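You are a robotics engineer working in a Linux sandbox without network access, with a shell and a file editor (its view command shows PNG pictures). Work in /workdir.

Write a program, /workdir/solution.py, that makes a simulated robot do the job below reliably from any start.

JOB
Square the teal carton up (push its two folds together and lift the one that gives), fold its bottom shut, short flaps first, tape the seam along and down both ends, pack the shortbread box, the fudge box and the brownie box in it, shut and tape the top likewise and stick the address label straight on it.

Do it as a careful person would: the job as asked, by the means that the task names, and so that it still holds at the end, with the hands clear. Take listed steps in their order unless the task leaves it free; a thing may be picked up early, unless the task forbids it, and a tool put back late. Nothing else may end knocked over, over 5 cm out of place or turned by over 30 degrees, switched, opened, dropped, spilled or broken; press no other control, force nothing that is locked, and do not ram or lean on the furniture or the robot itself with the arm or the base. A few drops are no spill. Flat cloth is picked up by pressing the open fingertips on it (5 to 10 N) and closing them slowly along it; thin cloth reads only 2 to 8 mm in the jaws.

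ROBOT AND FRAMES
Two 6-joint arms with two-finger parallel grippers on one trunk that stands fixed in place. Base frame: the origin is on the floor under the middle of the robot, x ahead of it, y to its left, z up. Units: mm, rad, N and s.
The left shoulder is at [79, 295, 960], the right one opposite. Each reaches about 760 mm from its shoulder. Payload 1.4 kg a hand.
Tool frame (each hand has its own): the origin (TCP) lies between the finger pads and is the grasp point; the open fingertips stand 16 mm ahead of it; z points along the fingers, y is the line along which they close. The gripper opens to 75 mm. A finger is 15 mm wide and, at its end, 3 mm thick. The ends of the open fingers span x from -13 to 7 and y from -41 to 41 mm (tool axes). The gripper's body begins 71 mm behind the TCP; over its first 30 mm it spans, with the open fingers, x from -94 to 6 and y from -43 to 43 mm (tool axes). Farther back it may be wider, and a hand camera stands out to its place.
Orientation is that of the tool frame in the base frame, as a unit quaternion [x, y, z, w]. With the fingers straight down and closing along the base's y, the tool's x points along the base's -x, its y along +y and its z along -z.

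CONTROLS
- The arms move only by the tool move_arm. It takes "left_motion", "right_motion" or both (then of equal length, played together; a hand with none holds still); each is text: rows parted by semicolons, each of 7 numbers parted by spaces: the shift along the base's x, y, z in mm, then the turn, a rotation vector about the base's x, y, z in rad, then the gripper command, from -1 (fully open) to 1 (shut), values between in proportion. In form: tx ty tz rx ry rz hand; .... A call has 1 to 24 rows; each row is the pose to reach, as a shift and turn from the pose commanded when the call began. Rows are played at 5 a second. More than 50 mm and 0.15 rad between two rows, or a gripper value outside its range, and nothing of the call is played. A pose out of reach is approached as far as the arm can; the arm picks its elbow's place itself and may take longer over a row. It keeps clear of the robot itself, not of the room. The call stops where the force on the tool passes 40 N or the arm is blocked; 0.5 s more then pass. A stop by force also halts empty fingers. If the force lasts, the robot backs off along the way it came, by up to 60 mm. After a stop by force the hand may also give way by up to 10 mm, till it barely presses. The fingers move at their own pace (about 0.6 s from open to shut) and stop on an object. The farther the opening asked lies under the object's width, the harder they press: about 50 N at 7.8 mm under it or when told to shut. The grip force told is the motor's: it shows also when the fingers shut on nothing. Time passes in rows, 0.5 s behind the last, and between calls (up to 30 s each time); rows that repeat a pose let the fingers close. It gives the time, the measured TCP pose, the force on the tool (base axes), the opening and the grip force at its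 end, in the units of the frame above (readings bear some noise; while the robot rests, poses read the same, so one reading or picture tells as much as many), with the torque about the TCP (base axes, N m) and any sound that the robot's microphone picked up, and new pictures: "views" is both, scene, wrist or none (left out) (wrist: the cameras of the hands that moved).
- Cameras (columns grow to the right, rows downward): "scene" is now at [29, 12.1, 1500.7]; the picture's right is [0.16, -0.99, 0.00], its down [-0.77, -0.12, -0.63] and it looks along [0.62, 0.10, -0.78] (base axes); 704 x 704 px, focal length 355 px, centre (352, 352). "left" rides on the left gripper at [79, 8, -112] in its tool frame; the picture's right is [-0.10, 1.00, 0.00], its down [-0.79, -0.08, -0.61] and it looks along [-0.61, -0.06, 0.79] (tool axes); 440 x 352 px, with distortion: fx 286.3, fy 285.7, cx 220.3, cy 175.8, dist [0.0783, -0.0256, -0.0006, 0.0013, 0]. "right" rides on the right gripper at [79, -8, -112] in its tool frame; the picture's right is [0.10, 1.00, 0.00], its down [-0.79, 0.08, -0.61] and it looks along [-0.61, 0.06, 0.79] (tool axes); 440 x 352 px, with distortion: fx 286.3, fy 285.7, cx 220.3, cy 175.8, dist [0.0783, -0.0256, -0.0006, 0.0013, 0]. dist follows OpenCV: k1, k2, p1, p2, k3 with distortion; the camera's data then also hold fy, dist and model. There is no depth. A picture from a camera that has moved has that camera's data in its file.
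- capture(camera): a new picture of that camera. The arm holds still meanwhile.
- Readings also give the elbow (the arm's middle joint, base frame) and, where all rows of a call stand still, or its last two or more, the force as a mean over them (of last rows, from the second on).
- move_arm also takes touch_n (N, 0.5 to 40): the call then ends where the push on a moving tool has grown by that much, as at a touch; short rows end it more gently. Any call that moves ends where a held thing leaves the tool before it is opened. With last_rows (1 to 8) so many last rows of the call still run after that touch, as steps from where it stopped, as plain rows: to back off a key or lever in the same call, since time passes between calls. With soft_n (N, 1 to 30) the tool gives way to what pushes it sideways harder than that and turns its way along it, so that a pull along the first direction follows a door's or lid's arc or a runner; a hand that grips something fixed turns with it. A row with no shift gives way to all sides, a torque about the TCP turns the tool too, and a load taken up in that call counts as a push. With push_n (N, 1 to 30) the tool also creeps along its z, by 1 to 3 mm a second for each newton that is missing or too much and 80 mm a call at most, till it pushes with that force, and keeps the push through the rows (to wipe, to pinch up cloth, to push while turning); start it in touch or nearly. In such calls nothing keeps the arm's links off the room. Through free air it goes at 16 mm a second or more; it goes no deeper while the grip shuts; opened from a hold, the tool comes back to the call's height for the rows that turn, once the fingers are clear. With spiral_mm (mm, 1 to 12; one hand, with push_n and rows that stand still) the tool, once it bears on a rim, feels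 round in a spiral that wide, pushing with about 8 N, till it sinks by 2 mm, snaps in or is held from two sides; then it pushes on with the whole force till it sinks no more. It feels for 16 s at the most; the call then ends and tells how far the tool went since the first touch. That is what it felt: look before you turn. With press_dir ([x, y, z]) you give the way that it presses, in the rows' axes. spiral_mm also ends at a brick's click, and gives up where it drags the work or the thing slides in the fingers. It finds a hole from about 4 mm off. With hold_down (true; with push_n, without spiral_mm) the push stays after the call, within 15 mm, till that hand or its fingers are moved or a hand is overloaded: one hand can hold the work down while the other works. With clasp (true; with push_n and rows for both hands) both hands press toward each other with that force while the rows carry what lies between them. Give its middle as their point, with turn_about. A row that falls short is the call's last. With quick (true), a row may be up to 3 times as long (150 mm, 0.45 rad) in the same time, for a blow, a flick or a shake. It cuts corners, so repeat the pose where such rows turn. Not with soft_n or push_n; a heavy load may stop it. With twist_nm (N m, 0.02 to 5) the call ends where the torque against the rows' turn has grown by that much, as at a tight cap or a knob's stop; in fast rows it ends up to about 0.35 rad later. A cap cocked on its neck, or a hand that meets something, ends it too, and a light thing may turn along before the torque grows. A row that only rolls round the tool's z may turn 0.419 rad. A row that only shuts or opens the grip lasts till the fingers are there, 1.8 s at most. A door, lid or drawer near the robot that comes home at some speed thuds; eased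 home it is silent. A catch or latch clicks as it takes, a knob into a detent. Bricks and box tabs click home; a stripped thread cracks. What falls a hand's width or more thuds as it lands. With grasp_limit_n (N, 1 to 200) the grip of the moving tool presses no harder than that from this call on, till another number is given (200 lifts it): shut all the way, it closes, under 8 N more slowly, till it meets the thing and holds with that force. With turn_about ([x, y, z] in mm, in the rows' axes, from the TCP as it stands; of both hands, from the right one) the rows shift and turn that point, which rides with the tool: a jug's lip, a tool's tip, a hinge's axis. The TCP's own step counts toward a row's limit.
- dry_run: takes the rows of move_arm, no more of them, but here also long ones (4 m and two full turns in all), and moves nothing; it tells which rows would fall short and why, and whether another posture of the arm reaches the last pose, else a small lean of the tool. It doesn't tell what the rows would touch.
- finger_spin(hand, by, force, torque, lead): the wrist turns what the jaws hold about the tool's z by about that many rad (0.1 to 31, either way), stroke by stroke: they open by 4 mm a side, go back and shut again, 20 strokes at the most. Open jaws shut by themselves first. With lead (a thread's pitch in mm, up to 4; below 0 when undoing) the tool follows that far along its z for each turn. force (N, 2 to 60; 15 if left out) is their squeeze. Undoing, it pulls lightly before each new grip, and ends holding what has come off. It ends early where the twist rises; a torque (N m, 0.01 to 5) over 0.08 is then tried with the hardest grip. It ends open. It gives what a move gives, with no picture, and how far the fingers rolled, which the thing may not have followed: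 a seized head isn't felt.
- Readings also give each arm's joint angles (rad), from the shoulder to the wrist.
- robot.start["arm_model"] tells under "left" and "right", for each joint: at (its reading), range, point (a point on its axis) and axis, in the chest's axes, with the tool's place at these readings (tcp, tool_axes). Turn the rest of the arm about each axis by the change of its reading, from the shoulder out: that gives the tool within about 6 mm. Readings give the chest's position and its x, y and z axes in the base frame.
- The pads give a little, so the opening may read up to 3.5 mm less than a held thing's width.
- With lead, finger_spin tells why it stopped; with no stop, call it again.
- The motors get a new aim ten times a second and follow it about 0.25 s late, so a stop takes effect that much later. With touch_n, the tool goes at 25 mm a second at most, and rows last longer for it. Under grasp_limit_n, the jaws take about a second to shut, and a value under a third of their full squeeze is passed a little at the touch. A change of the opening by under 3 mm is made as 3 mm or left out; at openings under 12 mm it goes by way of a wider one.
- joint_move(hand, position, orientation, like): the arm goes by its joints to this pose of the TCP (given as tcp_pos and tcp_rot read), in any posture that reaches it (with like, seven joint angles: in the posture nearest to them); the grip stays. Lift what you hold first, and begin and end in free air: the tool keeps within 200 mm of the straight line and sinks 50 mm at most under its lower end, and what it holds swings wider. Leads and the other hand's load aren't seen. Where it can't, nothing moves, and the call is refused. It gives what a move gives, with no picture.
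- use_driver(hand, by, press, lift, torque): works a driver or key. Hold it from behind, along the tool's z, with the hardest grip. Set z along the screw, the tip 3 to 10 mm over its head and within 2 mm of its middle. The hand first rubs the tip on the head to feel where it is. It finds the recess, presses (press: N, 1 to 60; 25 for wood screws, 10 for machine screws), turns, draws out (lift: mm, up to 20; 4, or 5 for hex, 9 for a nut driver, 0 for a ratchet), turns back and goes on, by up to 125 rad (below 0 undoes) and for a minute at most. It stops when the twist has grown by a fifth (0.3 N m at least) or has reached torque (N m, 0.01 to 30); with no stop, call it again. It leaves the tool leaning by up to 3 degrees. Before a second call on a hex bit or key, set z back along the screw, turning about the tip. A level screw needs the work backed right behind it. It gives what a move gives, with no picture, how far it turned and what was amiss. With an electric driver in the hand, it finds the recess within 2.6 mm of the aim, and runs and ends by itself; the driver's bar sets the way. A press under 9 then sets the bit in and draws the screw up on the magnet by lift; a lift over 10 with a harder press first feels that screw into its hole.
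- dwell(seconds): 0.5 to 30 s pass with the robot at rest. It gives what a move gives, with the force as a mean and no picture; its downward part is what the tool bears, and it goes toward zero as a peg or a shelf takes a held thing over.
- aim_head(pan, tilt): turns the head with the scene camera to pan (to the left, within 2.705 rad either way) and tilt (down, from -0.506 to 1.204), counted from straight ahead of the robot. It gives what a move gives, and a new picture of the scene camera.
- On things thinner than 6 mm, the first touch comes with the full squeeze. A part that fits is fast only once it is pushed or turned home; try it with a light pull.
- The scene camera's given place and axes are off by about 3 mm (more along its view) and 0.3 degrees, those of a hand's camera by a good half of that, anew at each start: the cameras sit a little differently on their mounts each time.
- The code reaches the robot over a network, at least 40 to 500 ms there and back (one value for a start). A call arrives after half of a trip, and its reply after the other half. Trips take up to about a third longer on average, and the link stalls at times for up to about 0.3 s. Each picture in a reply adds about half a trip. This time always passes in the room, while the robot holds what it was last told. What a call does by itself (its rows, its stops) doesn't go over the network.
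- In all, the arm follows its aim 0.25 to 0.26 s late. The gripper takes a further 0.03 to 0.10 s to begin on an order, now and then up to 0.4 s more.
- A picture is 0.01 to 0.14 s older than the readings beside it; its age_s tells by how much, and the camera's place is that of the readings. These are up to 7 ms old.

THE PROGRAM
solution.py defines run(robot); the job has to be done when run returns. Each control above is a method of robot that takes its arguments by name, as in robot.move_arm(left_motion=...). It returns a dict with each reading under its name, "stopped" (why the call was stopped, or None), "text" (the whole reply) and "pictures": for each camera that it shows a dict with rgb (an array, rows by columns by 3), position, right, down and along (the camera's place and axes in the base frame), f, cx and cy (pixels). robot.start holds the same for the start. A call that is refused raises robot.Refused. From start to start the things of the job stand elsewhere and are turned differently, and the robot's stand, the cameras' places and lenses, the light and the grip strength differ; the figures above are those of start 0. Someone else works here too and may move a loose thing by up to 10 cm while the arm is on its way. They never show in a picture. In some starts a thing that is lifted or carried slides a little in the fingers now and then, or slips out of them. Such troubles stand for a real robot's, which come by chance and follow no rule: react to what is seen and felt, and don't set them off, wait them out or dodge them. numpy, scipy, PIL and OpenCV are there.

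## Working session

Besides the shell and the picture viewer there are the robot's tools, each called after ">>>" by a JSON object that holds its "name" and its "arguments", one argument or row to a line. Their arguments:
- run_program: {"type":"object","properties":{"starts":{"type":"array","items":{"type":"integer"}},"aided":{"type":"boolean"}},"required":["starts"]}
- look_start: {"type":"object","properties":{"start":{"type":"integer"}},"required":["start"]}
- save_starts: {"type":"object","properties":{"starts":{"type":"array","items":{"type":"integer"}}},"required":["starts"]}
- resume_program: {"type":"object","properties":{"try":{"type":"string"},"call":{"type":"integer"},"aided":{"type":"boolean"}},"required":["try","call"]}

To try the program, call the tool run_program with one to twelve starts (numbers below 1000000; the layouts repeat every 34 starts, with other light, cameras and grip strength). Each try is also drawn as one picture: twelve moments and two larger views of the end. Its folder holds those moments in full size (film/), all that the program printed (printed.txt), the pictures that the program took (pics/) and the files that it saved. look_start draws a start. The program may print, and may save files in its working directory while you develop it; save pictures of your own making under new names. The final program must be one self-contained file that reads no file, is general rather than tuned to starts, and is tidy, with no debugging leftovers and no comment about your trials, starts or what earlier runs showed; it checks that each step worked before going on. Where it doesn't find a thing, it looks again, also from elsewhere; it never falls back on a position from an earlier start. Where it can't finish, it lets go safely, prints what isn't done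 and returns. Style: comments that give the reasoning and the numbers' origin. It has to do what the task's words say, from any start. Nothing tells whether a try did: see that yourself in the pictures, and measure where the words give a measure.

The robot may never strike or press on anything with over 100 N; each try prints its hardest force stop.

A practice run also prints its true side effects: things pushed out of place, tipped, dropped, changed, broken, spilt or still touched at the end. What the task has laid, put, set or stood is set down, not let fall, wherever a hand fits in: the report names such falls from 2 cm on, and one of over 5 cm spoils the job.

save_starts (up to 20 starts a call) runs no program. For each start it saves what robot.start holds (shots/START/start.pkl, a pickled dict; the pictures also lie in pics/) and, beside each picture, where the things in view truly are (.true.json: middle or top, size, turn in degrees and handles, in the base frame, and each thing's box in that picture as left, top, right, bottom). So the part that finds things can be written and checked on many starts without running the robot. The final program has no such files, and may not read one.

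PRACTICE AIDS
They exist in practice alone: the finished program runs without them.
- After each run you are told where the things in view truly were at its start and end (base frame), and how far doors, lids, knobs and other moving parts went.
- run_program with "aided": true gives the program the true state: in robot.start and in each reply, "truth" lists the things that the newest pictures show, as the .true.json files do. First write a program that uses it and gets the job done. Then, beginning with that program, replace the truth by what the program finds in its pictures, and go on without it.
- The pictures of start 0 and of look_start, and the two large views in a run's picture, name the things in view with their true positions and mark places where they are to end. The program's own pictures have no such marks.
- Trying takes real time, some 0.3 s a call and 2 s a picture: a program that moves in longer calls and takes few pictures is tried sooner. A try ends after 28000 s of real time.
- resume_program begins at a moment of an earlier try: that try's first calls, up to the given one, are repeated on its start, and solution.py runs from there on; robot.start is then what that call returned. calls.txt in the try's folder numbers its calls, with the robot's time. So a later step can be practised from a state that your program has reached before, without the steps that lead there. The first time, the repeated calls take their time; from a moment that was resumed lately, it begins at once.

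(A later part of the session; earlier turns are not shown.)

>>> {"name": "run_program", "arguments": {
  "starts": [211,250,195,272,273,278,283,240,252,259,267,292],
  "aided": true
}}

```text
start 211: the program ran to its end; ended at 1845 s after 620 calls; force stops 0; side effects: none; picture: runs/126_start211/film.png
truly, at the start (base frame, mm): shortbread box middle [359.0, -9.0, 759.0], turned -54.0 degrees; teal carton inside top [430.0, -205.0, 818.0], turned -90.0 degrees; fudge box middle [494.0, 42.0, 756.0], turned 144.0 degrees; brownie box middle [660.0, -170.0, 758.0], turned -90.0 degrees; address label middle [593.0, 45.0, 815.0], turned -90.0 degrees; teal carton back bottom flap middle [386.0, -355.0, 751.0], turned to 0.0 degrees (shut 90.0, open 0.0); teal carton front bottom flap middle [386.0, -205.0, 742.0], turned to 0.0 degrees (shut 90.0, open 0.0); teal carton left bottom flap middle [390.0, -175.0, 748.0], turned to 0.0 degrees (shut 90.0, open 0.0); swirl lollipop middle [448.0, 318.0, 779.0], turned -90.0 degrees; peppermint stick middle [401.0, 258.0, 772.0], turned 0.0 degrees; swirl lollipop middle [448.0, 258.0, 779.0], turned -90.0 degrees; teal carton back wall middle [475.0, -355.0, 751.0], turned to 178.0 degrees (shut 90.0, open 0.0); teal carton left wall middle [475.0, -175.0, 748.0], turned to 2.0 degrees (shut 90.0, open 0.0); gingerbread roof middle [555.0, 324.0, 792.0], turned 0.0 degrees; gingerbread roof middle [555.0, 280.0, 792.0], turned 0.0 degrees; biscuit holder middle [510.0, 258.0, 755.0], turned -90.0 degrees
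truly, at the end (base frame, mm): address label middle [455.0, -172.0, 845.0], turned -129.0 degrees; red tape gun middle [510.0, -575.0, 769.0], turned 6.0 degrees
truly, parts that move: teal carton back bottom flap turns from 90 (shut) to 0 (open) degrees: 0 at the start, -59.6 to 90.4 on the way, 90.2 at the end; teal carton front bottom flap turns from 90 (shut) to 0 (open) degrees: 0 at the start, -2.5 to 90.4 on the way, 90 at the end; teal carton left bottom flap turns from 90 (shut) to 0 (open) degrees: 0 at the start, 0 to 150.7 on the way, 89.7 at the end; teal carton back wall turns from 90 (shut) to 0 (open) degrees: 178 at the start, 45 to 178 on the way, 89.8 at the end; teal carton left wall turns from 90 (shut) to 0 (open) degrees: 2 at the start, 2 to 135 on the way, 90.2 at the end; teal carton left top flap turns from 90 (shut) to 0 (open) degrees: 0 at the start, -1.5 to 136.6 on the way, 90 at the end; teal carton front top flap turns from 90 (shut) to 0 (open) degrees: 0 at the start, -1.6 to 90.3 on the way, 90.2 at the end; teal carton back top flap turns from 90 (shut) to 0 (open) degrees: 0 at the start, -12.1 to 90.3 on the way, 90.3 at the end
1:79 2:156 3:207 4:273 5:329 6:361 7:409 8:479 9:589 10:596 11:619

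start 250: the program ran to its end; ended at 1434 s after 503 calls; force stops 0; side effects: none; picture: runs/126_start250/film.png
truly, at the start (base frame, mm): shortbread box middle [413.0, -24.0, 759.0], turned -91.0 degrees; teal carton inside top [450.0, -227.0, 818.0], turned -87.0 degrees; fudge box middle [439.0, 113.0, 756.0], turned -4.0 degrees; brownie box middle [703.0, -229.0, 758.0], turned -94.0 degrees; address label middle [539.0, 20.0, 815.0], turned -102.0 degrees; teal carton left bottom flap middle [408.0, -199.0, 748.0], turned to 0.0 degrees (shut 90.0, open 0.0); teal carton front bottom flap middle [405.0, -229.0, 742.0], turned to 0.0 degrees (shut 90.0, open 0.0); swirl lollipop middle [498.0, 318.0, 779.0], turned -90.0 degrees; teal carton back bottom flap middle [414.0, -379.0, 751.0], turned to 0.0 degrees (shut 90.0, open 0.0); teal carton left wall middle [492.0, -194.0, 748.0], turned to 2.0 degrees (shut 90.0, open 0.0); peppermint stick middle [451.0, 258.0, 772.0], turned 0.0 degrees; swirl lollipop middle [498.0, 258.0, 779.0], turned -90.0 degrees; teal carton back wall middle [503.0, -374.0, 751.0], turned to 178.0 degrees (shut 90.0, open 0.0); teal carton left top flap middle [577.0, -189.0, 748.0], turned to 0.0 degrees (shut 90.0, open 0.0); teal carton front top flap middle [583.0, -219.0, 742.0], turned to 0.0 degrees (shut 90.0, open 0.0); gingerbread roof middle [605.0, 324.0, 792.0], turned 0.0 degrees
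truly, at the end (base frame, mm): brownie box middle [528.0, 151.0, 758.0], turned -178.0 degrees; address label middle [539.0, 18.0, 815.0], turned -102.0 degrees; red-dotted tree biscuit middle [602.0, 206.0, 779.0], turned -3.0 degrees; swirl lollipop middle [498.0, 279.0, 779.0], turned -93.0 degrees; green-dotted tree biscuit middle [604.0, 250.0, 783.0], turned -3.0 degrees; peppermint stick middle [452.0, 274.0, 772.0], turned -3.0 degrees; biscuit holder middle [560.0, 275.0, 755.0], turned -93.0 degrees; label feeder middle [576.0, 10.0, 777.0], turned -102.0 degrees; gingerbread roof middle [606.0, 294.0, 792.0], turned -3.0 degrees; swirl lollipop middle [501.0, 338.0, 779.0], turned -94.0 degrees; gingerbread roof middle [608.0, 338.0, 792.0], turned -3.0 degrees; grooved board middle [580.0, 530.0, 748.0], turned -90.0 degrees; gingerbread fence middle [475.0, 758.0, 767.0], turned 0.0 degrees
truly, parts that move: teal carton left bottom flap turns from 90 (shut) to 0 (open) degrees: 0 at the start, 0 to 144.2 on the way, 89.8 at the end; teal carton front bottom flap turns from 90 (shut) to 0 (open) degrees: 0 at the start, -7.9 to 90.3 on the way, 90.1 at the end; teal carton back bottom flap turns from 90 (shut) to 0 (open) degrees: 0 at the start, -61.7 to 90.3 on the way, 90.1 at the end; teal carton left wall turns from 90 (shut) to 0 (open) degrees: 2 at the start, 2 to 135 on the way, 90 at the end; teal carton back wall turns from 90 (shut) to 0 (open) degrees: 178 at the start, 45 to 178 on the way, 90 at the end; teal carton left top flap turns from 90 (shut) to 0 (open) degrees: 0 at the start, -1.3 to 0.1 on the way, -1.3 at the end; teal carton front top flap turns from 90 (shut) to 0 (open) degrees: 0 at the start, 0 to 3 on the way, -0 at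 the end; teal carton back top flap turns from 90 (shut) to 0 (open) degrees: 0 at the start, -12.1 to 2.1 on the way, 0.6 at the end
trying again: a pose is out of the right arm's reach
trying again: a pose is out of the right arm's reach
trying again: a pose is out of the right arm's reach
TROUBLE Unreachable("a pose is out of the right arm's reach") [('pack', 2732), ('pack_box', 2705), ('relay', 2225), ('draw_nearer', 2200), ('move', 334), ('rows', 314)]
1:87 2:186 3:244 4:323 5:380 6:413

start 195: the program ran to its end; ended at 1766 s after 676 calls; force stops 4, the hardest at 49 N; side effects: none; picture: runs/126_start195/film.png
truly, at the start (base frame, mm): shortbread box middle [320.0, 70.0, 759.0], turned -90.0 degrees; teal carton inside top [380.0, -155.0, 818.0], turned -90.0 degrees; fudge box middle [420.0, 112.0, 756.0], turned 123.0 degrees; brownie box middle [610.0, -120.0, 758.0], turned -90.0 degrees; address label middle [543.0, 95.0, 815.0], turned -90.0 degrees; swirl lollipop middle [398.0, 368.0, 779.0], turned -90.0 degrees; swirl lollipop middle [398.0, 308.0, 779.0], turned -90.0 degrees; peppermint stick middle [351.0, 308.0, 772.0], turned 0.0 degrees; teal carton back bottom flap middle [336.0, -305.0, 751.0], turned to 0.0 degrees (shut 90.0, open 0.0); teal carton front bottom flap middle [336.0, -155.0, 742.0], turned to 0.0 degrees (shut 90.0, open 0.0); teal carton left bottom flap middle [340.0, -125.0, 748.0], turned to 0.0 degrees (shut 90.0, open 0.0); teal carton back wall middle [425.0, -305.0, 751.0], turned to 178.0 degrees (shut 90.0, open 0.0); teal carton left wall middle [425.0, -125.0, 748.0], turned to 2.0 degrees (shut 90.0, open 0.0); gingerbread roof middle [505.0, 374.0, 792.0], turned 0.0 degrees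; gingerbread roof middle [505.0, 330.0, 792.0], turned 0.0 degrees; biscuit holder middle [460.0, 308.0, 755.0], turned -90.0 degrees
truly, at the end (base frame, mm): address label middle [450.0, -164.0, 845.0], turned -143.0 degrees; red tape gun middle [458.0, -523.0, 769.0], turned 3.0 degrees
truly, parts that move: teal carton back bottom flap turns from 90 (shut) to 0 (open) degrees: 0 at the start, -57.5 to 90.3 on the way, 90 at the end; teal carton front bottom flap turns from 90 (shut) to 0 (open) degrees: 0 at the start, -6.2 to 90.3 on the way, 90 at the end; teal carton left bottom flap turns from 90 (shut) to 0 (open) degrees: 0 at the start, 0 to 148.9 on the way, 89.7 at the end; teal carton back wall turns from 90 (shut) to 0 (open) degrees: 178 at the start, 45 to 178 on the way, 89.9 at the end; teal carton left wall turns from 90 (shut) to 0 (open) degrees: 2 at the start, 2 to 135 on the way, 90.1 at the end; teal carton left top flap turns from 90 (shut) to 0 (open) degrees: 0 at the start, 0 to 136.5 on the way, 90 at the end; teal carton front top flap turns from 90 (shut) to 0 (open) degrees: 0 at the start, -22.9 to 90.3 on the way, 90.2 at the end; teal carton back top flap turns from 90 (shut) to 0 (open) degrees: 0 at the start, -14.3 to 90.3 on the way, 90.3 at the end
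trying again: stopped in row 2 (right hand): the force on the tool passed its limit at 44 N (the readings are from after the stop); the commanded pose is now the measured one
trying again: stopped in row 2 (right hand): the force on the tool passed its limit at 48 N (the readings are from after the stop); the commanded pose is now the measured one
trying again: stopped in row 6 (right hand): the force on the tool passed its limit at 40 N (the readings are from after the stop); the commanded pose is now the measured one
trying again: stopped in row 2 (right hand): the force on the tool passed its limit at 49 N (the readings are from after the stop); the commanded pose is now the measured one
trying again: the fudge box did not go down in the carton
1:72 2:115 3:266 4:345 5:401 6:433 7:513 8:589 9:645 10:652 11:675

start 272: the program ran to its end; ended at 1422 s after 548 calls; force stops 0; side effects: none; picture: runs/126_start272/film.png
truly, at the start (base frame, mm): teal carton middle [486.0, -29.0, 742.0], turned -80.0 degrees; shortbread box middle [407.0, 251.0, 759.0], turned 3.0 degrees; teal carton inside top [442.0, -37.0, 818.0], turned -80.0 degrees; fudge box middle [555.0, 188.0, 756.0], turned -115.0 degrees; brownie box middle [649.0, 81.0, 758.0], turned 11.0 degrees; address label middle [687.0, 233.0, 815.0], turned -115.0 degrees; teal carton front bottom flap middle [398.0, -45.0, 742.0], turned to 0.0 degrees (shut 90.0, open 0.0); teal carton left bottom flap middle [397.0, -15.0, 748.0], turned to 0.0 degrees (shut 90.0, open 0.0); teal carton back bottom flap middle [425.0, -193.0, 751.0], turned to 0.0 degrees (shut 90.0, open 0.0); teal carton left wall middle [480.0, 0.0, 748.0], turned to 2.0 degrees (shut 90.0, open 0.0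); teal carton back wall middle [512.0, -177.0, 751.0], turned to 178.0 degrees (shut 90.0, open 0.0); peppermint stick middle [451.0, 408.0, 772.0], turned 0.0 degrees; swirl lollipop middle [498.0, 408.0, 779.0], turned -90.0 degrees; teal carton left top flap middle [564.0, 15.0, 748.0], turned to 0.0 degrees (shut 90.0, open 0.0); teal carton front top flap middle [573.0, -14.0, 742.0], turned to 0.0 degrees (shut 90.0, open 0.0); teal carton back top flap middle [599.0, -161.0, 751.0], turned to 0.0 degrees (shut 90.0, open 0.0)
truly, at the end (base frame, mm): address label middle [477.0, -154.0, 845.0], turned -130.0 degrees
truly, parts that move: teal carton front bottom flap turns from 90 (shut) to 0 (open) degrees: 0 at the start, -0.2 to 90.3 on the way, 90.2 at the end; teal carton left bottom flap turns from 90 (shut) to 0 (open) degrees: 0 at the start, 0 to 142.1 on the way, 89.7 at the end; teal carton back bottom flap turns from 90 (shut) to 0 (open) degrees: 0 at the start, -58.2 to 90.3 on the way, 90.2 at the end; teal carton left wall turns from 90 (shut) to 0 (open) degrees: 2 at the start, 2 to 135 on the way, 90.1 at the end; teal carton back wall turns from 90 (shut) to 0 (open) degrees: 178 at the start, 45 to 178 on the way, 89.9 at the end; teal carton left top flap turns from 90 (shut) to 0 (open) degrees: 0 at the start, -1.5 to 136.3 on the way, 90 at the end; teal carton front top flap turns from 90 (shut) to 0 (open) degrees: 0 at the start, -2.7 to 90.3 on the way, 90.2 at the end; teal carton back top flap turns from 90 (shut) to 0 (open) degrees: 0 at the start, -10.9 to 90.3 on the way, 90.3 at the end
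trying again: the shortbread box has moved
1:81 2:111 3:161 4:225 5:281 6:313 7:387 8:461 9:517 10:524 11:547

start 273: the program ran to its end; ended at 1576 s after 598 calls; force stops 0; side effects: none; picture: runs/126_start273/film.png
truly, at the start (base frame, mm): teal carton middle [386.0, -149.0, 742.0], turned -85.0 degrees; shortbread box middle [458.0, 19.0, 759.0], turned 18.0 degrees; teal carton inside top [341.0, -153.0, 818.0], turned -85.0 degrees; fudge box middle [426.0, 113.0, 756.0], turned -13.0 degrees; brownie box middle [663.0, -52.0, 758.0], turned 94.0 degrees; address label middle [589.0, 118.0, 815.0], turned -94.0 degrees; teal carton back bottom flap middle [310.0, -306.0, 751.0], turned to 0.0 degrees (shut 90.0, open 0.0); teal carton back wall middle [398.0, -298.0, 751.0], turned to 178.0 degrees (shut 90.0, open 0.0); teal carton front bottom flap middle [297.0, -156.0, 742.0], turned to 0.0 degrees (shut 90.0, open 0.0); teal carton left bottom flap middle [299.0, -126.0, 748.0], turned to 0.0 degrees (shut 90.0, open 0.0); teal carton left wall middle [383.0, -119.0, 748.0], turned to 2.0 degrees (shut 90.0, open 0.0); teal carton back top flap middle [487.0, -291.0, 751.0], turned to 0.0 degrees (shut 90.0, open 0.0); peppermint stick middle [401.0, 308.0, 772.0], turned 0.0 degrees; teal carton front top flap middle [474.0, -141.0, 742.0], turned to 0.0 degrees (shut 90.0, open 0.0); swirl lollipop middle [448.0, 308.0, 779.0], turned -90.0 degrees; teal carton left top flap middle [468.0, -112.0, 748.0], turned to 0.0 degrees (shut 90.0, open 0.0)
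truly, at the end (base frame, mm): address label middle [453.0, -157.0, 845.0], turned -128.0 degrees; red tape gun middle [476.0, -514.0, 769.0], turned 6.0 degrees
truly, parts that move: teal carton back bottom flap turns from 90 (shut) to 0 (open) degrees: 0 at the start, -59.2 to 90.3 on the way, 90 at the end; teal carton back wall turns from 90 (shut) to 0 (open) degrees: 178 at the start, 45 to 178 on the way, 89.8 at the end; teal carton front bottom flap turns from 90 (shut) to 0 (open) degrees: 0 at the start, -9.9 to 90.3 on the way, 90 at the end; teal carton left bottom flap turns from 90 (shut) to 0 (open) degrees: 0 at the start, 0 to 129.8 on the way, 89.7 at the end; teal carton left wall turns from 90 (shut) to 0 (open) degrees: 2 at the start, 2 to 135 on the way, 90.2 at the end; teal carton back top flap turns from 90 (shut) to 0 (open) degrees: 0 at the start, -12.6 to 90.3 on the way, 90.3 at the end; teal carton front top flap turns from 90 (shut) to 0 (open) degrees: 0 at the start, -3 to 90.3 on the way, 90.2 at the end; teal carton left top flap turns from 90 (shut) to 0 (open) degrees: 0 at the start, -0.6 to 136.4 on the way, 90 at the end
trying again: a flap could not be bent
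1:74 2:133 3:186 4:290 5:346 6:379 7:427 8:501 9:557 10:564 11:597

start 278: the program ran to its end; ended at 1795 s after 726 calls; force stops 0; side effects: none; picture: runs/126_start278/film.png
truly, at the start (base frame, mm): teal carton middle [475.0, -155.0, 742.0], turned -90.0 degrees; shortbread box middle [370.0, 70.0, 759.0], turned -90.0 degrees; teal carton inside top [430.0, -155.0, 818.0], turned -90.0 degrees; fudge box middle [468.0, 151.0, 756.0], turned 145.0 degrees; brownie box middle [660.0, -120.0, 758.0], turned -90.0 degrees; address label middle [593.0, 95.0, 815.0], turned -90.0 degrees; teal carton back bottom flap middle [386.0, -305.0, 751.0], turned to 0.0 degrees (shut 90.0, open 0.0); teal carton front bottom flap middle [386.0, -155.0, 742.0], turned to 0.0 degrees (shut 90.0, open 0.0); teal carton left bottom flap middle [390.0, -125.0, 748.0], turned to 0.0 degrees (shut 90.0, open 0.0); peppermint stick middle [401.0, 308.0, 772.0], turned 0.0 degrees; swirl lollipop middle [448.0, 308.0, 779.0], turned -90.0 degrees; teal carton back wall middle [475.0, -305.0, 751.0], turned to 178.0 degrees (shut 90.0, open 0.0); teal carton left wall middle [475.0, -125.0, 748.0], turned to 2.0 degrees (shut 90.0, open 0.0); red-dotted tree biscuit middle [555.0, 242.0, 779.0], turned 0.0 degrees; swirl lollipop middle [448.0, 368.0, 779.0], turned -90.0 degrees; biscuit holder middle [510.0, 308.0, 755.0], turned -90.0 degrees
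truly, at the end (base frame, mm): address label middle [443.0, -166.0, 845.0], turned -133.0 degrees
truly, parts that move: teal carton back bottom flap turns from 90 (shut) to 0 (open) degrees: 0 at the start, -58.6 to 90.3 on the way, 90.2 at the end; teal carton front bottom flap turns from 90 (shut) to 0 (open) degrees: 0 at the start, -3.3 to 90.3 on the way, 90 at the end; teal carton left bottom flap turns from 90 (shut) to 0 (open) degrees: 0 at the start, 0 to 149.9 on the way, 89.7 at the end; teal carton back wall turns from 90 (shut) to 0 (open) degrees: 178 at the start, 45 to 178 on the way, 89.8 at the end; teal carton left wall turns from 90 (shut) to 0 (open) degrees: 2 at the start, 2 to 135 on the way, 90.2 at the end; teal carton left top flap turns from 90 (shut) to 0 (open) degrees: 0 at the start, -3.2 to 136.6 on the way, 90 at the end; teal carton front top flap turns from 90 (shut) to 0 (open) degrees: 0 at the start, -1.8 to 90.3 on the way, 90.2 at the end; teal carton back top flap turns from 90 (shut) to 0 (open) degrees: 0 at the start, -12.4 to 90.3 on the way, 90.3 at the end
trying again: stopped in row 1 (right hand): the held thing left the tool; the commanded pose is now the measured one
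trying again: left hand out of reach, approached as far as the arm can: row 9 (row 9: the arm would meet the other arm; short by 6.0 mm and 0.0 rad)
trying again: left hand out of reach, approached as far as the arm can: row 9 (row 9: the arm would meet the other arm; short by 7.0 mm and 0.0 rad)
1:78 2:166 3:216 4:288 5:344 6:377 7:425 8:495 9:695 10:702 11:725

start 283: the program ran to its end; ended at 1495 s after 531 calls; force stops 0; side effects: none; picture: runs/126_start283/film.png
truly, at the start (base frame, mm): teal carton middle [329.0, -72.0, 742.0], turned -82.0 degrees; shortbread box middle [334.0, 248.0, 759.0], turned 162.0 degrees; teal carton inside top [285.0, -78.0, 818.0], turned -82.0 degrees; fudge box middle [319.0, 116.0, 756.0], turned -28.0 degrees; brownie box middle [558.0, 38.0, 758.0], turned -93.0 degrees; address label middle [509.0, 215.0, 815.0], turned -81.0 degrees; teal carton left bottom flap middle [241.0, -54.0, 748.0], turned to 0.0 degrees (shut 90.0, open 0.0); teal carton front bottom flap middle [242.0, -84.0, 742.0], turned to 0.0 degrees (shut 90.0, open 0.0); teal carton left wall middle [325.0, -42.0, 748.0], turned to 2.0 degrees (shut 90.0, open 0.0); teal carton left top flap middle [409.0, -29.0, 748.0], turned to 0.0 degrees (shut 90.0, open 0.0); teal carton back bottom flap middle [263.0, -233.0, 751.0], turned to 0.0 degrees (shut 90.0, open 0.0); teal carton front top flap middle [417.0, -59.0, 742.0], turned to 0.0 degrees (shut 90.0, open 0.0); teal carton back wall middle [351.0, -220.0, 751.0], turned to 178.0 degrees (shut 90.0, open 0.0); red-dotted tree biscuit middle [455.0, 342.0, 779.0], turned 0.0 degrees; swirl lollipop middle [348.0, 408.0, 779.0], turned -90.0 degrees; teal carton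 back top flap middle [439.0, -207.0, 751.0], turned to 0.0 degrees (shut 90.0, open 0.0)
truly, at the end (base frame, mm): address label middle [439.0, -204.0, 845.0], turned -139.0 degrees; gingerbread roof middle [455.0, 474.0, 792.0], turned 0.0 degrees; gingerbread roof middle [455.0, 430.0, 792.0], turned 0.0 degrees; grooved board middle [430.0, 680.0, 748.0], turned -90.0 degrees; biscuit holder middle [410.0, 408.0, 755.0], turned -90.0 degrees; green-dotted tree biscuit middle [455.0, 386.0, 783.0], turned 0.0 degrees; red-dotted tree biscuit middle [455.0, 342.0, 779.0], turned 0.0 degrees
truly, parts that move: teal carton left bottom flap turns from 90 (shut) to 0 (open) degrees: 0 at the start, 0 to 142.6 on the way, 89.7 at the end; teal carton front bottom flap turns from 90 (shut) to 0 (open) degrees: 0 at the start, -3.6 to 90.3 on the way, 90.2 at the end; teal carton left wall turns from 90 (shut) to 0 (open) degrees: 2 at the start, 2 to 135 on the way, 90.1 at the end; teal carton left top flap turns from 90 (shut) to 0 (open) degrees: 0 at the start, -2.1 to 136.5 on the way, 90 at the end; teal carton back bottom flap turns from 90 (shut) to 0 (open) degrees: 0 at the start, -59.4 to 90.3 on the way, 90 at the end; teal carton front top flap turns from 90 (shut) to 0 (open) degrees: 0 at the start, -3.3 to 90.3 on the way, 90.2 at the end; teal carton back wall turns from 90 (shut) to 0 (open) degrees: 178 at the start, 45 to 178 on the way, 89.9 at the end; teal carton back top flap turns from 90 (shut) to 0 (open) degrees: 0 at the start, -14.4 to 90.3 on the way, 90.3 at the end
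trying again: the brownie box has moved
1:78 2:104 3:156 4:228 5:285 6:317 7:375 8:445 9:501 10:508 11:530

start 240: the program ran to its end; ended at 1423 s after 546 calls; force stops 0; side effects: none; picture: runs/126_start240/film.png
truly, at the start (base frame, mm): teal carton middle [438.0, -74.0, 742.0], turned -92.0 degrees; shortbread box middle [376.0, 121.0, 759.0], turned -147.0 degrees; teal carton inside top [393.0, -72.0, 818.0], turned -92.0 degrees; fudge box middle [376.0, 223.0, 756.0], turned 2.0 degrees; brownie box middle [611.0, -57.0, 758.0], turned -75.0 degrees; address label middle [516.0, 233.0, 815.0], turned -89.0 degrees; teal carton back bottom flap middle [344.0, -220.0, 751.0], turned to 0.0 degrees (shut 90.0, open 0.0); teal carton front bottom flap middle [349.0, -70.0, 742.0], turned to 0.0 degrees (shut 90.0, open 0.0); teal carton left bottom flap middle [354.0, -40.0, 748.0], turned to 0.0 degrees (shut 90.0, open 0.0); teal carton back wall middle [432.0, -223.0, 751.0], turned to 178.0 degrees (shut 90.0, open 0.0); teal carton left wall middle [439.0, -43.0, 748.0], turned to 2.0 degrees (shut 90.0, open 0.0); swirl lollipop middle [398.0, 408.0, 779.0], turned -90.0 degrees; label feeder middle [554.0, 234.0, 777.0], turned -89.0 degrees; red-dotted tree biscuit middle [505.0, 342.0, 779.0], turned 0.0 degrees; peppermint stick middle [351.0, 408.0, 772.0], turned 0.0 degrees; green-dotted tree biscuit middle [505.0, 386.0, 783.0], turned 0.0 degrees
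truly, at the end (base frame, mm): address label middle [442.0, -158.0, 845.0], turned -129.0 degrees
truly, parts that move: teal carton back bottom flap turns from 90 (shut) to 0 (open) degrees: 0 at the start, -59.3 to 90.3 on the way, 90 at the end; teal carton front bottom flap turns from 90 (shut) to 0 (open) degrees: 0 at the start, -3.7 to 90.3 on the way, 90 at the end; teal carton left bottom flap turns from 90 (shut) to 0 (open) degrees: 0 at the start, 0 to 146.3 on the way, 89.7 at the end; teal carton back wall turns from 90 (shut) to 0 (open) degrees: 178 at the start, 45 to 178 on the way, 89.8 at the end; teal carton left wall turns from 90 (shut) to 0 (open) degrees: 2 at the start, 2 to 135 on the way, 90.2 at the end; teal carton left top flap turns from 90 (shut) to 0 (open) degrees: 0 at the start, -0.1 to 136.5 on the way, 90 at the end; teal carton front top flap turns from 90 (shut) to 0 (open) degrees: 0 at the start, -3.2 to 90.3 on the way, 90.2 at the end; teal carton back top flap turns from 90 (shut) to 0 (open) degrees: 0 at the start, -12.9 to 90.3 on the way, 90.3 at the end
trying again: the brownie box is not in the jaws
1:78 2:139 3:188 4:253 5:309 6:341 7:389 8:459 9:515 10:522 11:545

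start 252: the program ran to its end; ended at 2021 s after 674 calls; force stops 0; side effects: none; picture: runs/126_start252/film.png
truly, at the start (base frame, mm): shortbread box middle [320.0, 70.0, 759.0], turned -90.0 degrees; teal carton inside top [380.0, -155.0, 818.0], turned -90.0 degrees; fudge box middle [416.0, 29.0, 756.0], turned 28.0 degrees; brownie box middle [610.0, -120.0, 758.0], turned -90.0 degrees; address label middle [543.0, 95.0, 815.0], turned -90.0 degrees; teal carton back bottom flap middle [336.0, -305.0, 751.0], turned to 0.0 degrees (shut 90.0, open 0.0); teal carton back wall middle [425.0, -305.0, 751.0], turned to 178.0 degrees (shut 90.0, open 0.0); swirl lollipop middle [398.0, 368.0, 779.0], turned -90.0 degrees; teal carton front bottom flap middle [336.0, -155.0, 742.0], turned to 0.0 degrees (shut 90.0, open 0.0); swirl lollipop middle [398.0, 308.0, 779.0], turned -90.0 degrees; peppermint stick middle [351.0, 308.0, 772.0], turned 0.0 degrees; teal carton back top flap middle [514.0, -305.0, 751.0], turned to 0.0 degrees (shut 90.0, open 0.0); teal carton left bottom flap middle [340.0, -125.0, 748.0], turned to 0.0 degrees (shut 90.0, open 0.0); teal carton left wall middle [425.0, -125.0, 748.0], turned to 2.0 degrees (shut 90.0, open 0.0); teal carton front top flap middle [514.0, -155.0, 742.0], turned to 0.0 degrees (shut 90.0, open 0.0); teal carton left top flap middle [510.0, -125.0, 748.0], turned to 0.0 degrees (shut 90.0, open 0.0)
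truly, at the end (base frame, mm): address label middle [470.0, -170.0, 845.0], turned -136.0 degrees; red tape gun middle [453.0, -529.0, 769.0], turned 4.0 degrees
truly, parts that move: teal carton back bottom flap turns from 90 (shut) to 0 (open) degrees: 0 at the start, -58.2 to 90.4 on the way, 90 at the end; teal carton back wall turns from 90 (shut) to 0 (open) degrees: 178 at the start, 45 to 178 on the way, 89.8 at the end; teal carton front bottom flap turns from 90 (shut) to 0 (open) degrees: 0 at the start, -5.5 to 90.3 on the way, 90 at the end; teal carton back top flap turns from 90 (shut) to 0 (open) degrees: 0 at the start, -14.9 to 90.3 on the way, 90.3 at the end; teal carton left bottom flap turns from 90 (shut) to 0 (open) degrees: 0 at the start, 0 to 123 on the way, 89.7 at the end; teal carton left wall turns from 90 (shut) to 0 (open) degrees: 2 at the start, 2 to 135 on the way, 90.2 at the end; teal carton front top flap turns from 90 (shut) to 0 (open) degrees: 0 at the start, -18.2 to 90.3 on the way, 90.2 at the end; teal carton left top flap turns from 90 (shut) to 0 (open) degrees: 0 at the start, -1.3 to 136.5 on the way, 90 at the end
trying again: a flap could not be bent
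1:82 2:121 3:173 4:274 5:387 6:419 7:466 8:533 9:643 10:650 11:673

start 259: the program ran to its end; ended at 1603 s after 630 calls; force stops 1, the hardest at 89 N; side effects: none; picture: runs/126_start259/film.png
truly, at the start (base frame, mm): shortbread box middle [260.0, 80.0, 759.0], turned -46.0 degrees; teal carton inside top [326.0, -140.0, 818.0], turned -70.0 degrees; fudge box middle [449.0, 171.0, 756.0], turned 82.0 degrees; brownie box middle [555.0, -104.0, 758.0], turned -97.0 degrees; address label middle [530.0, 170.0, 815.0], turned -91.0 degrees; swirl lollipop middle [348.0, 418.0, 779.0], turned -90.0 degrees; swirl lollipop middle [348.0, 358.0, 779.0], turned -90.0 degrees; peppermint stick middle [301.0, 358.0, 772.0], turned 0.0 degrees; gingerbread roof middle [455.0, 424.0, 792.0], turned 0.0 degrees; gingerbread roof middle [455.0, 380.0, 792.0], turned 0.0 degrees; biscuit holder middle [410.0, 358.0, 755.0], turned -90.0 degrees; green-dotted tree biscuit middle [455.0, 336.0, 783.0], turned 0.0 degrees; teal carton left bottom flap middle [278.0, -126.0, 748.0], turned to 0.0 degrees (shut 90.0, open 0.0); teal carton front bottom flap middle [284.0, -156.0, 742.0], turned to 0.0 degrees (shut 90.0, open 0.0); red-dotted tree biscuit middle [455.0, 292.0, 779.0], turned 0.0 degrees; teal carton left wall middle [357.0, -96.0, 748.0], turned to 2.0 degrees (shut 90.0, open 0.0)
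truly, at the end (base frame, mm): address label middle [425.0, -230.0, 845.0], turned -148.0 degrees; biscuit holder middle [410.0, 358.0, 755.0], turned -90.0 degrees
truly, parts that move: teal carton left bottom flap turns from 90 (shut) to 0 (open) degrees: 0 at the start, 0 to 141.4 on the way, 89.7 at the end; teal carton front bottom flap turns from 90 (shut) to 0 (open) degrees: 0 at the start, -4.8 to 90.3 on the way, 90 at the end; teal carton left wall turns from 90 (shut) to 0 (open) degrees: 2 at the start, 2 to 135 on the way, 90.1 at the end; teal carton back bottom flap turns from 90 (shut) to 0 (open) degrees: 0 at the start, -58.6 to 90.3 on the way, 90.1 at the end; teal carton left top flap turns from 90 (shut) to 0 (open) degrees: 0 at the start, -0.7 to 136.5 on the way, 90 at the end; teal carton front top flap turns from 90 (shut) to 0 (open) degrees: 0 at the start, -2.9 to 90.3 on the way, 90.2 at the end; teal carton back wall turns from 90 (shut) to 0 (open) degrees: 178 at the start, 45 to 178 on the way, 89.9 at the end; teal carton back top flap turns from 90 (shut) to 0 (open) degrees: 0 at the start, -10.6 to 90.3 on the way, 90.3 at the end
trying again: stopped in row 24 (left hand): the arm was blocked; the commanded pose is now the measured one
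trying again: stopped in row 5 (left hand): the force on the tool passed its limit at 89 N (the readings are from after the stop); the commanded pose is now the measured one
1:74 2:106 3:158 4:240 5:354 6:404 7:467 8:543 9:599 10:606 11:629

start 267: the program ran to its end; ended at 2011 s after 812 calls; force stops 0; side effects: none; picture: runs/126_start267/film.png
truly, at the start (base frame, mm): teal carton middle [346.0, -96.0, 742.0], turned -104.0 degrees; shortbread box middle [260.0, 183.0, 759.0], turned 149.0 degrees; teal carton inside top [303.0, -85.0, 818.0], turned -104.0 degrees; fudge box middle [408.0, 109.0, 756.0], turned -113.0 degrees; brownie box middle [555.0, -64.0, 758.0], turned -84.0 degrees; address label middle [496.0, 172.0, 815.0], turned -98.0 degrees; teal carton back wall middle [311.0, -241.0, 751.0], turned to 178.0 degrees (shut 90.0, open 0.0); teal carton back top flap middle [397.0, -262.0, 751.0], turned to 0.0 degrees (shut 90.0, open 0.0); teal carton front top flap middle [432.0, -117.0, 742.0], turned to 0.0 degrees (shut 90.0, open 0.0); teal carton left wall middle [353.0, -66.0, 748.0], turned to 2.0 degrees (shut 90.0, open 0.0); teal carton back bottom flap middle [224.0, -220.0, 751.0], turned to 0.0 degrees (shut 90.0, open 0.0); teal carton left top flap middle [436.0, -87.0, 748.0], turned to 0.0 degrees (shut 90.0, open 0.0); teal carton front bottom flap middle [260.0, -75.0, 742.0], turned to 0.0 degrees (shut 90.0, open 0.0); teal carton left bottom flap middle [271.0, -46.0, 748.0], turned to 0.0 degrees (shut 90.0, open 0.0); red-dotted tree biscuit middle [455.0, 292.0, 779.0], turned 0.0 degrees; label feeder middle [534.0, 167.0, 777.0], turned -98.0 degrees
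truly, at the end (base frame, mm): address label middle [451.0, -200.0, 845.0], turned -131.0 degrees; grooved board middle [430.0, 630.0, 748.0], turned -90.0 degrees; gingerbread roof middle [455.0, 424.0, 792.0], turned 0.0 degrees; gingerbread roof middle [455.0, 380.0, 792.0], turned 0.0 degrees; biscuit holder middle [410.0, 358.0, 755.0], turned -90.0 degrees
truly, parts that move: teal carton back wall turns from 90 (shut) to 0 (open) degrees: 178 at the start, 45 to 178 on the way, 89.8 at the end; teal carton back top flap turns from 90 (shut) to 0 (open) degrees: 0 at the start, -12.3 to 90.3 on the way, 90.3 at the end; teal carton front top flap turns from 90 (shut) to 0 (open) degrees: 0 at the start, -0.5 to 90.3 on the way, 90.2 at the end; teal carton left wall turns from 90 (shut) to 0 (open) degrees: 2 at the start, 2 to 135 on the way, 90.2 at the end; teal carton back bottom flap turns from 90 (shut) to 0 (open) degrees: 0 at the start, -59.4 to 90.3 on the way, 90.2 at the end; teal carton left top flap turns from 90 (shut) to 0 (open) degrees: 0 at the start, -2 to 136.4 on the way, 90 at the end; teal carton front bottom flap turns from 90 (shut) to 0 (open) degrees: 0 at the start, -4.3 to 90.3 on the way, 90 at the end; teal carton left bottom flap turns from 90 (shut) to 0 (open) degrees: 0 at the start, 0 to 142 on the way, 89.7 at the end
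trying again: the label is not on the carton
1:108 2:136 3:190 4:262 5:375 6:409 7:456 8:524 9:636 10:643 11:811

start 292: the program ran to its end; ended at 1494 s after 587 calls; force stops 0; side effects: none; picture: runs/126_start292/film.png
truly, at the start (base frame, mm): teal carton middle [350.0, -118.0, 742.0], turned -96.0 degrees; shortbread box middle [348.0, 76.0, 759.0], turned -161.0 degrees; teal carton inside top [305.0, -113.0, 818.0], turned -96.0 degrees; fudge box middle [281.0, 189.0, 756.0], turned -161.0 degrees; brownie box middle [550.0, -100.0, 758.0], turned -84.0 degrees; address label middle [505.0, 171.0, 815.0], turned -94.0 degrees; teal carton back wall middle [335.0, -267.0, 751.0], turned to 178.0 degrees (shut 90.0, open 0.0); teal carton back top flap middle [423.0, -276.0, 751.0], turned to 0.0 degrees (shut 90.0, open 0.0); teal carton front top flap middle [438.0, -127.0, 742.0], turned to 0.0 degrees (shut 90.0, open 0.0); teal carton back bottom flap middle [246.0, -258.0, 751.0], turned to 0.0 degrees (shut 90.0, open 0.0); teal carton left wall middle [353.0, -88.0, 748.0], turned to 2.0 degrees (shut 90.0, open 0.0); teal carton left top flap middle [437.0, -96.0, 748.0], turned to 0.0 degrees (shut 90.0, open 0.0); teal carton front bottom flap middle [261.0, -109.0, 742.0], turned to 0.0 degrees (shut 90.0, open 0.0); teal carton left bottom flap middle [268.0, -79.0, 748.0], turned to 0.0 degrees (shut 90.0, open 0.0); red-dotted tree biscuit middle [455.0, 292.0, 779.0], turned 0.0 degrees; label feeder middle [543.0, 168.0, 777.0], turned -94.0 degrees
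truly, at the end (base frame, mm): address label middle [435.0, -204.0, 845.0], turned -137.0 degrees; biscuit holder middle [410.0, 358.0, 755.0], turned -90.0 degrees
truly, parts that move: teal carton back wall turns from 90 (shut) to 0 (open) degrees: 178 at the start, 45 to 178 on the way, 89.8 at the end; teal carton back top flap turns from 90 (shut) to 0 (open) degrees: 0 at the start, -9.2 to 90.3 on the way, 90.3 at the end; teal carton front top flap turns from 90 (shut) to 0 (open) degrees: 0 at the start, -2.1 to 90.3 on the way, 90.2 at the end; teal carton back bottom flap turns from 90 (shut) to 0 (open) degrees: 0 at the start, -59.3 to 90.3 on the way, 90.2 at the end; teal carton left wall turns from 90 (shut) to 0 (open) degrees: 2 at the start, 2 to 135 on the way, 90.2 at the end; teal carton left top flap turns from 90 (shut) to 0 (open) degrees: 0 at the start, -2 to 136.4 on the way, 90 at the end; teal carton front bottom flap turns from 90 (shut) to 0 (open) degrees: 0 at the start, -4.3 to 90.3 on the way, 90.2 at the end; teal carton left bottom flap turns from 90 (shut) to 0 (open) degrees: 0 at the start, 0 to 136 on the way, 89.7 at the end
1:76 2:104 3:156 4:227 5:341 6:375 7:431 8:499 9:556 10:563 11:586
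```

```bash
cd /workdir; ls; wc -l v2/*.py; ls runs | tail -15; cat tmp/sweep22.txt | tail -40
```

```text
__pycache__
pics
runs
shots
solution.py
src
start0
tmp
v2
v2_ctx14
v2_ctx17
v2_ctx19
v2_ctx21
v2_ctx22
v2_old
   199 v2/a_geo.py
   355 v2/b_arms.py
    37 v2/c1.py
   136 v2/c_things.py
   470 v2/d_eyes.py
   372 v2/e_steps.py
   252 v2/f_tape.py
   124 v2/g_pack.py
   877 v2/h_job.py
    15 v2/i_run.py
     5 v2/r1.py
    17 v2/r2.py
     6 v2/r3.py
    11 v2/r4.py
    20 v2/r5.py
    12 v2/r6.py
    12 v2/r7.py
    20 v2/r8.py
    15 v2/r9.py
    83 v2/x_dev.py
   130 v2/y1.py
    90 v2/y2.py
   133 v2/z_dev.py
  3391 total
125_start249
125_start250
125_start258
126_start195
126_start211
126_start240
126_start250
126_start252
126_start259
126_start267
126_start272
126_start273
126_start278
126_start283
126_start292
12 e346 y-205 491,-190 ['475,-264,-80 gun 566,-589>496,-554,35 gap 18'] swin-12 pry9 | sL>416,31:61 slid22 rake20,1 bR>396,-549:52 | | | | lay_11 uprir12 -45,-29,23 | pack-2 fL>416,51:71 | | | | pres18 | ok 1226s/72s
8 e346 y-155 491,-135 ['475,-173,-90 gun 566,-533>496,-498,43 gap 44'] | fR>376,-493:62 slid25 sR>416,107:79 rake17,8 bR>516,147:-3 | | shor11 | | upril22 33,-42,23 | pack-99 bL>416,107:90 | | | | pres22 | ok 1199s/69s
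23 e346 y-205 491,-135 ['475,-210,-90 gun 566,-589>496,-554,35 gap 67'] | sL>416,91:69 fR>376,-529:57 slid19 rake18,0 rake22,0 rake26,-1 bR>376,191:1 | | shor11 | | upril22 45,-39,23 | pack8 | | | | labe2 pres22 | ok 1250s/71s
30 e346 y-55 491,-135 ['475,-146,-90 gun 566,-436>496,-466,51 gap 25'] | slid35 rake5,-27 bL>396,124:37 | | shor11 | | upril22 33,-42,23 | pack-38 sR>396,-336:68 pack-138 fL>536,84:30 pack-27 fL>496,84:38 pack-22 fL>476,84:56 | | | | pres22 | ok 1227s/153s
5 e346 y-205 491,-135 ['475,-210,-90 gun 566,-589>496,-554,35 gap 67'] | fR>376,-509:62 slid25 rake18,2 bR>376,171:11 | | shor11 | | upril21 45,-45,21 | pack-69 sR>436,-349:81 pack7 | | | | pres22 | ok 1185s/83s
15 e346 y-155 491,-135 ['475,-175,-90 gun 566,-535>496,-500,43 gap 44'] | fR>376,-515:42 slid29 sR>416,105:82 rake18,3 bR>556,105:20 | | shor11 | | upril22 33,-42,23 | pack9 pack-106 bL>416,105:90 | | | | pres22 | ok 1206s/74s
0 e346 y-55 491,-130 ['475,-140,-90 gun 566,-424>496,-454,51 gap 19'] | slid35 | | shor11 | | upril23 33,-39,22 | pack-98 sL>436,96:83 pack-68 fL>396,116:77 pack-65 bL>416,96:90 | | | | labe4 pres23 | ok 1160s/110s
7 e296 y-205 475,-135 ['475,-210,-90 gun 516,-574>446,-574,35 gap 87'] | sR>366,86:77 slid25 fR>346,-494:78 bR>486,106:0 | | | | upril18 29,-53,24 | pack-8 bL>346,86:69 | bend9 | | | pres24 | ok 1230s/77s
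```

```bash
cd /workdir; grep -n 'PRINT\|=====\|STOP\|stop' runs/126_start259/log.txt | head -60
```

```text
1:0 ===== 0 look the table over 0.0
18:74 ===== 1 make room 192.1
37:106 ===== 2 square the carton up 282.4
74:158 ===== 3 fold the bottom 420.4
127:240 ===== 4 tape the bottom 641.0
222:354 ===== 5 turn the carton over 874.0
225:359    ! stopped in row 24 (left hand): the arm was blocked; the commanded pose is now the measured one
226:359 PRINT trying again: stopped in row 24 (left hand): the arm was blocked; the commanded pose is now the measured one
256:404 ===== 6 pack the boxes 1006.8
274:420    ! stopped in row 5 (left hand): the force on the tool passed its limit at 89 N (the readings are from after the stop); the commanded pose is now the measured one
275:420 PRINT trying again: stopped in row 5 (left hand): the force on the tool passed its limit at 89 N (the readings are from after the stop); the commanded pose is now the measured one
308:467 ===== 7 fold the top 1199.5
359:543 ===== 8 tape the top 1403.5
406:599 ===== 9 put the tape gun back 1518.3
413:606 ===== 10 stick the label on 1535.1
424:629 PRINT 1:74 2:106 3:158 4:240 5:354 6:404 7:467 8:543 9:599 10:606 11:629
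```

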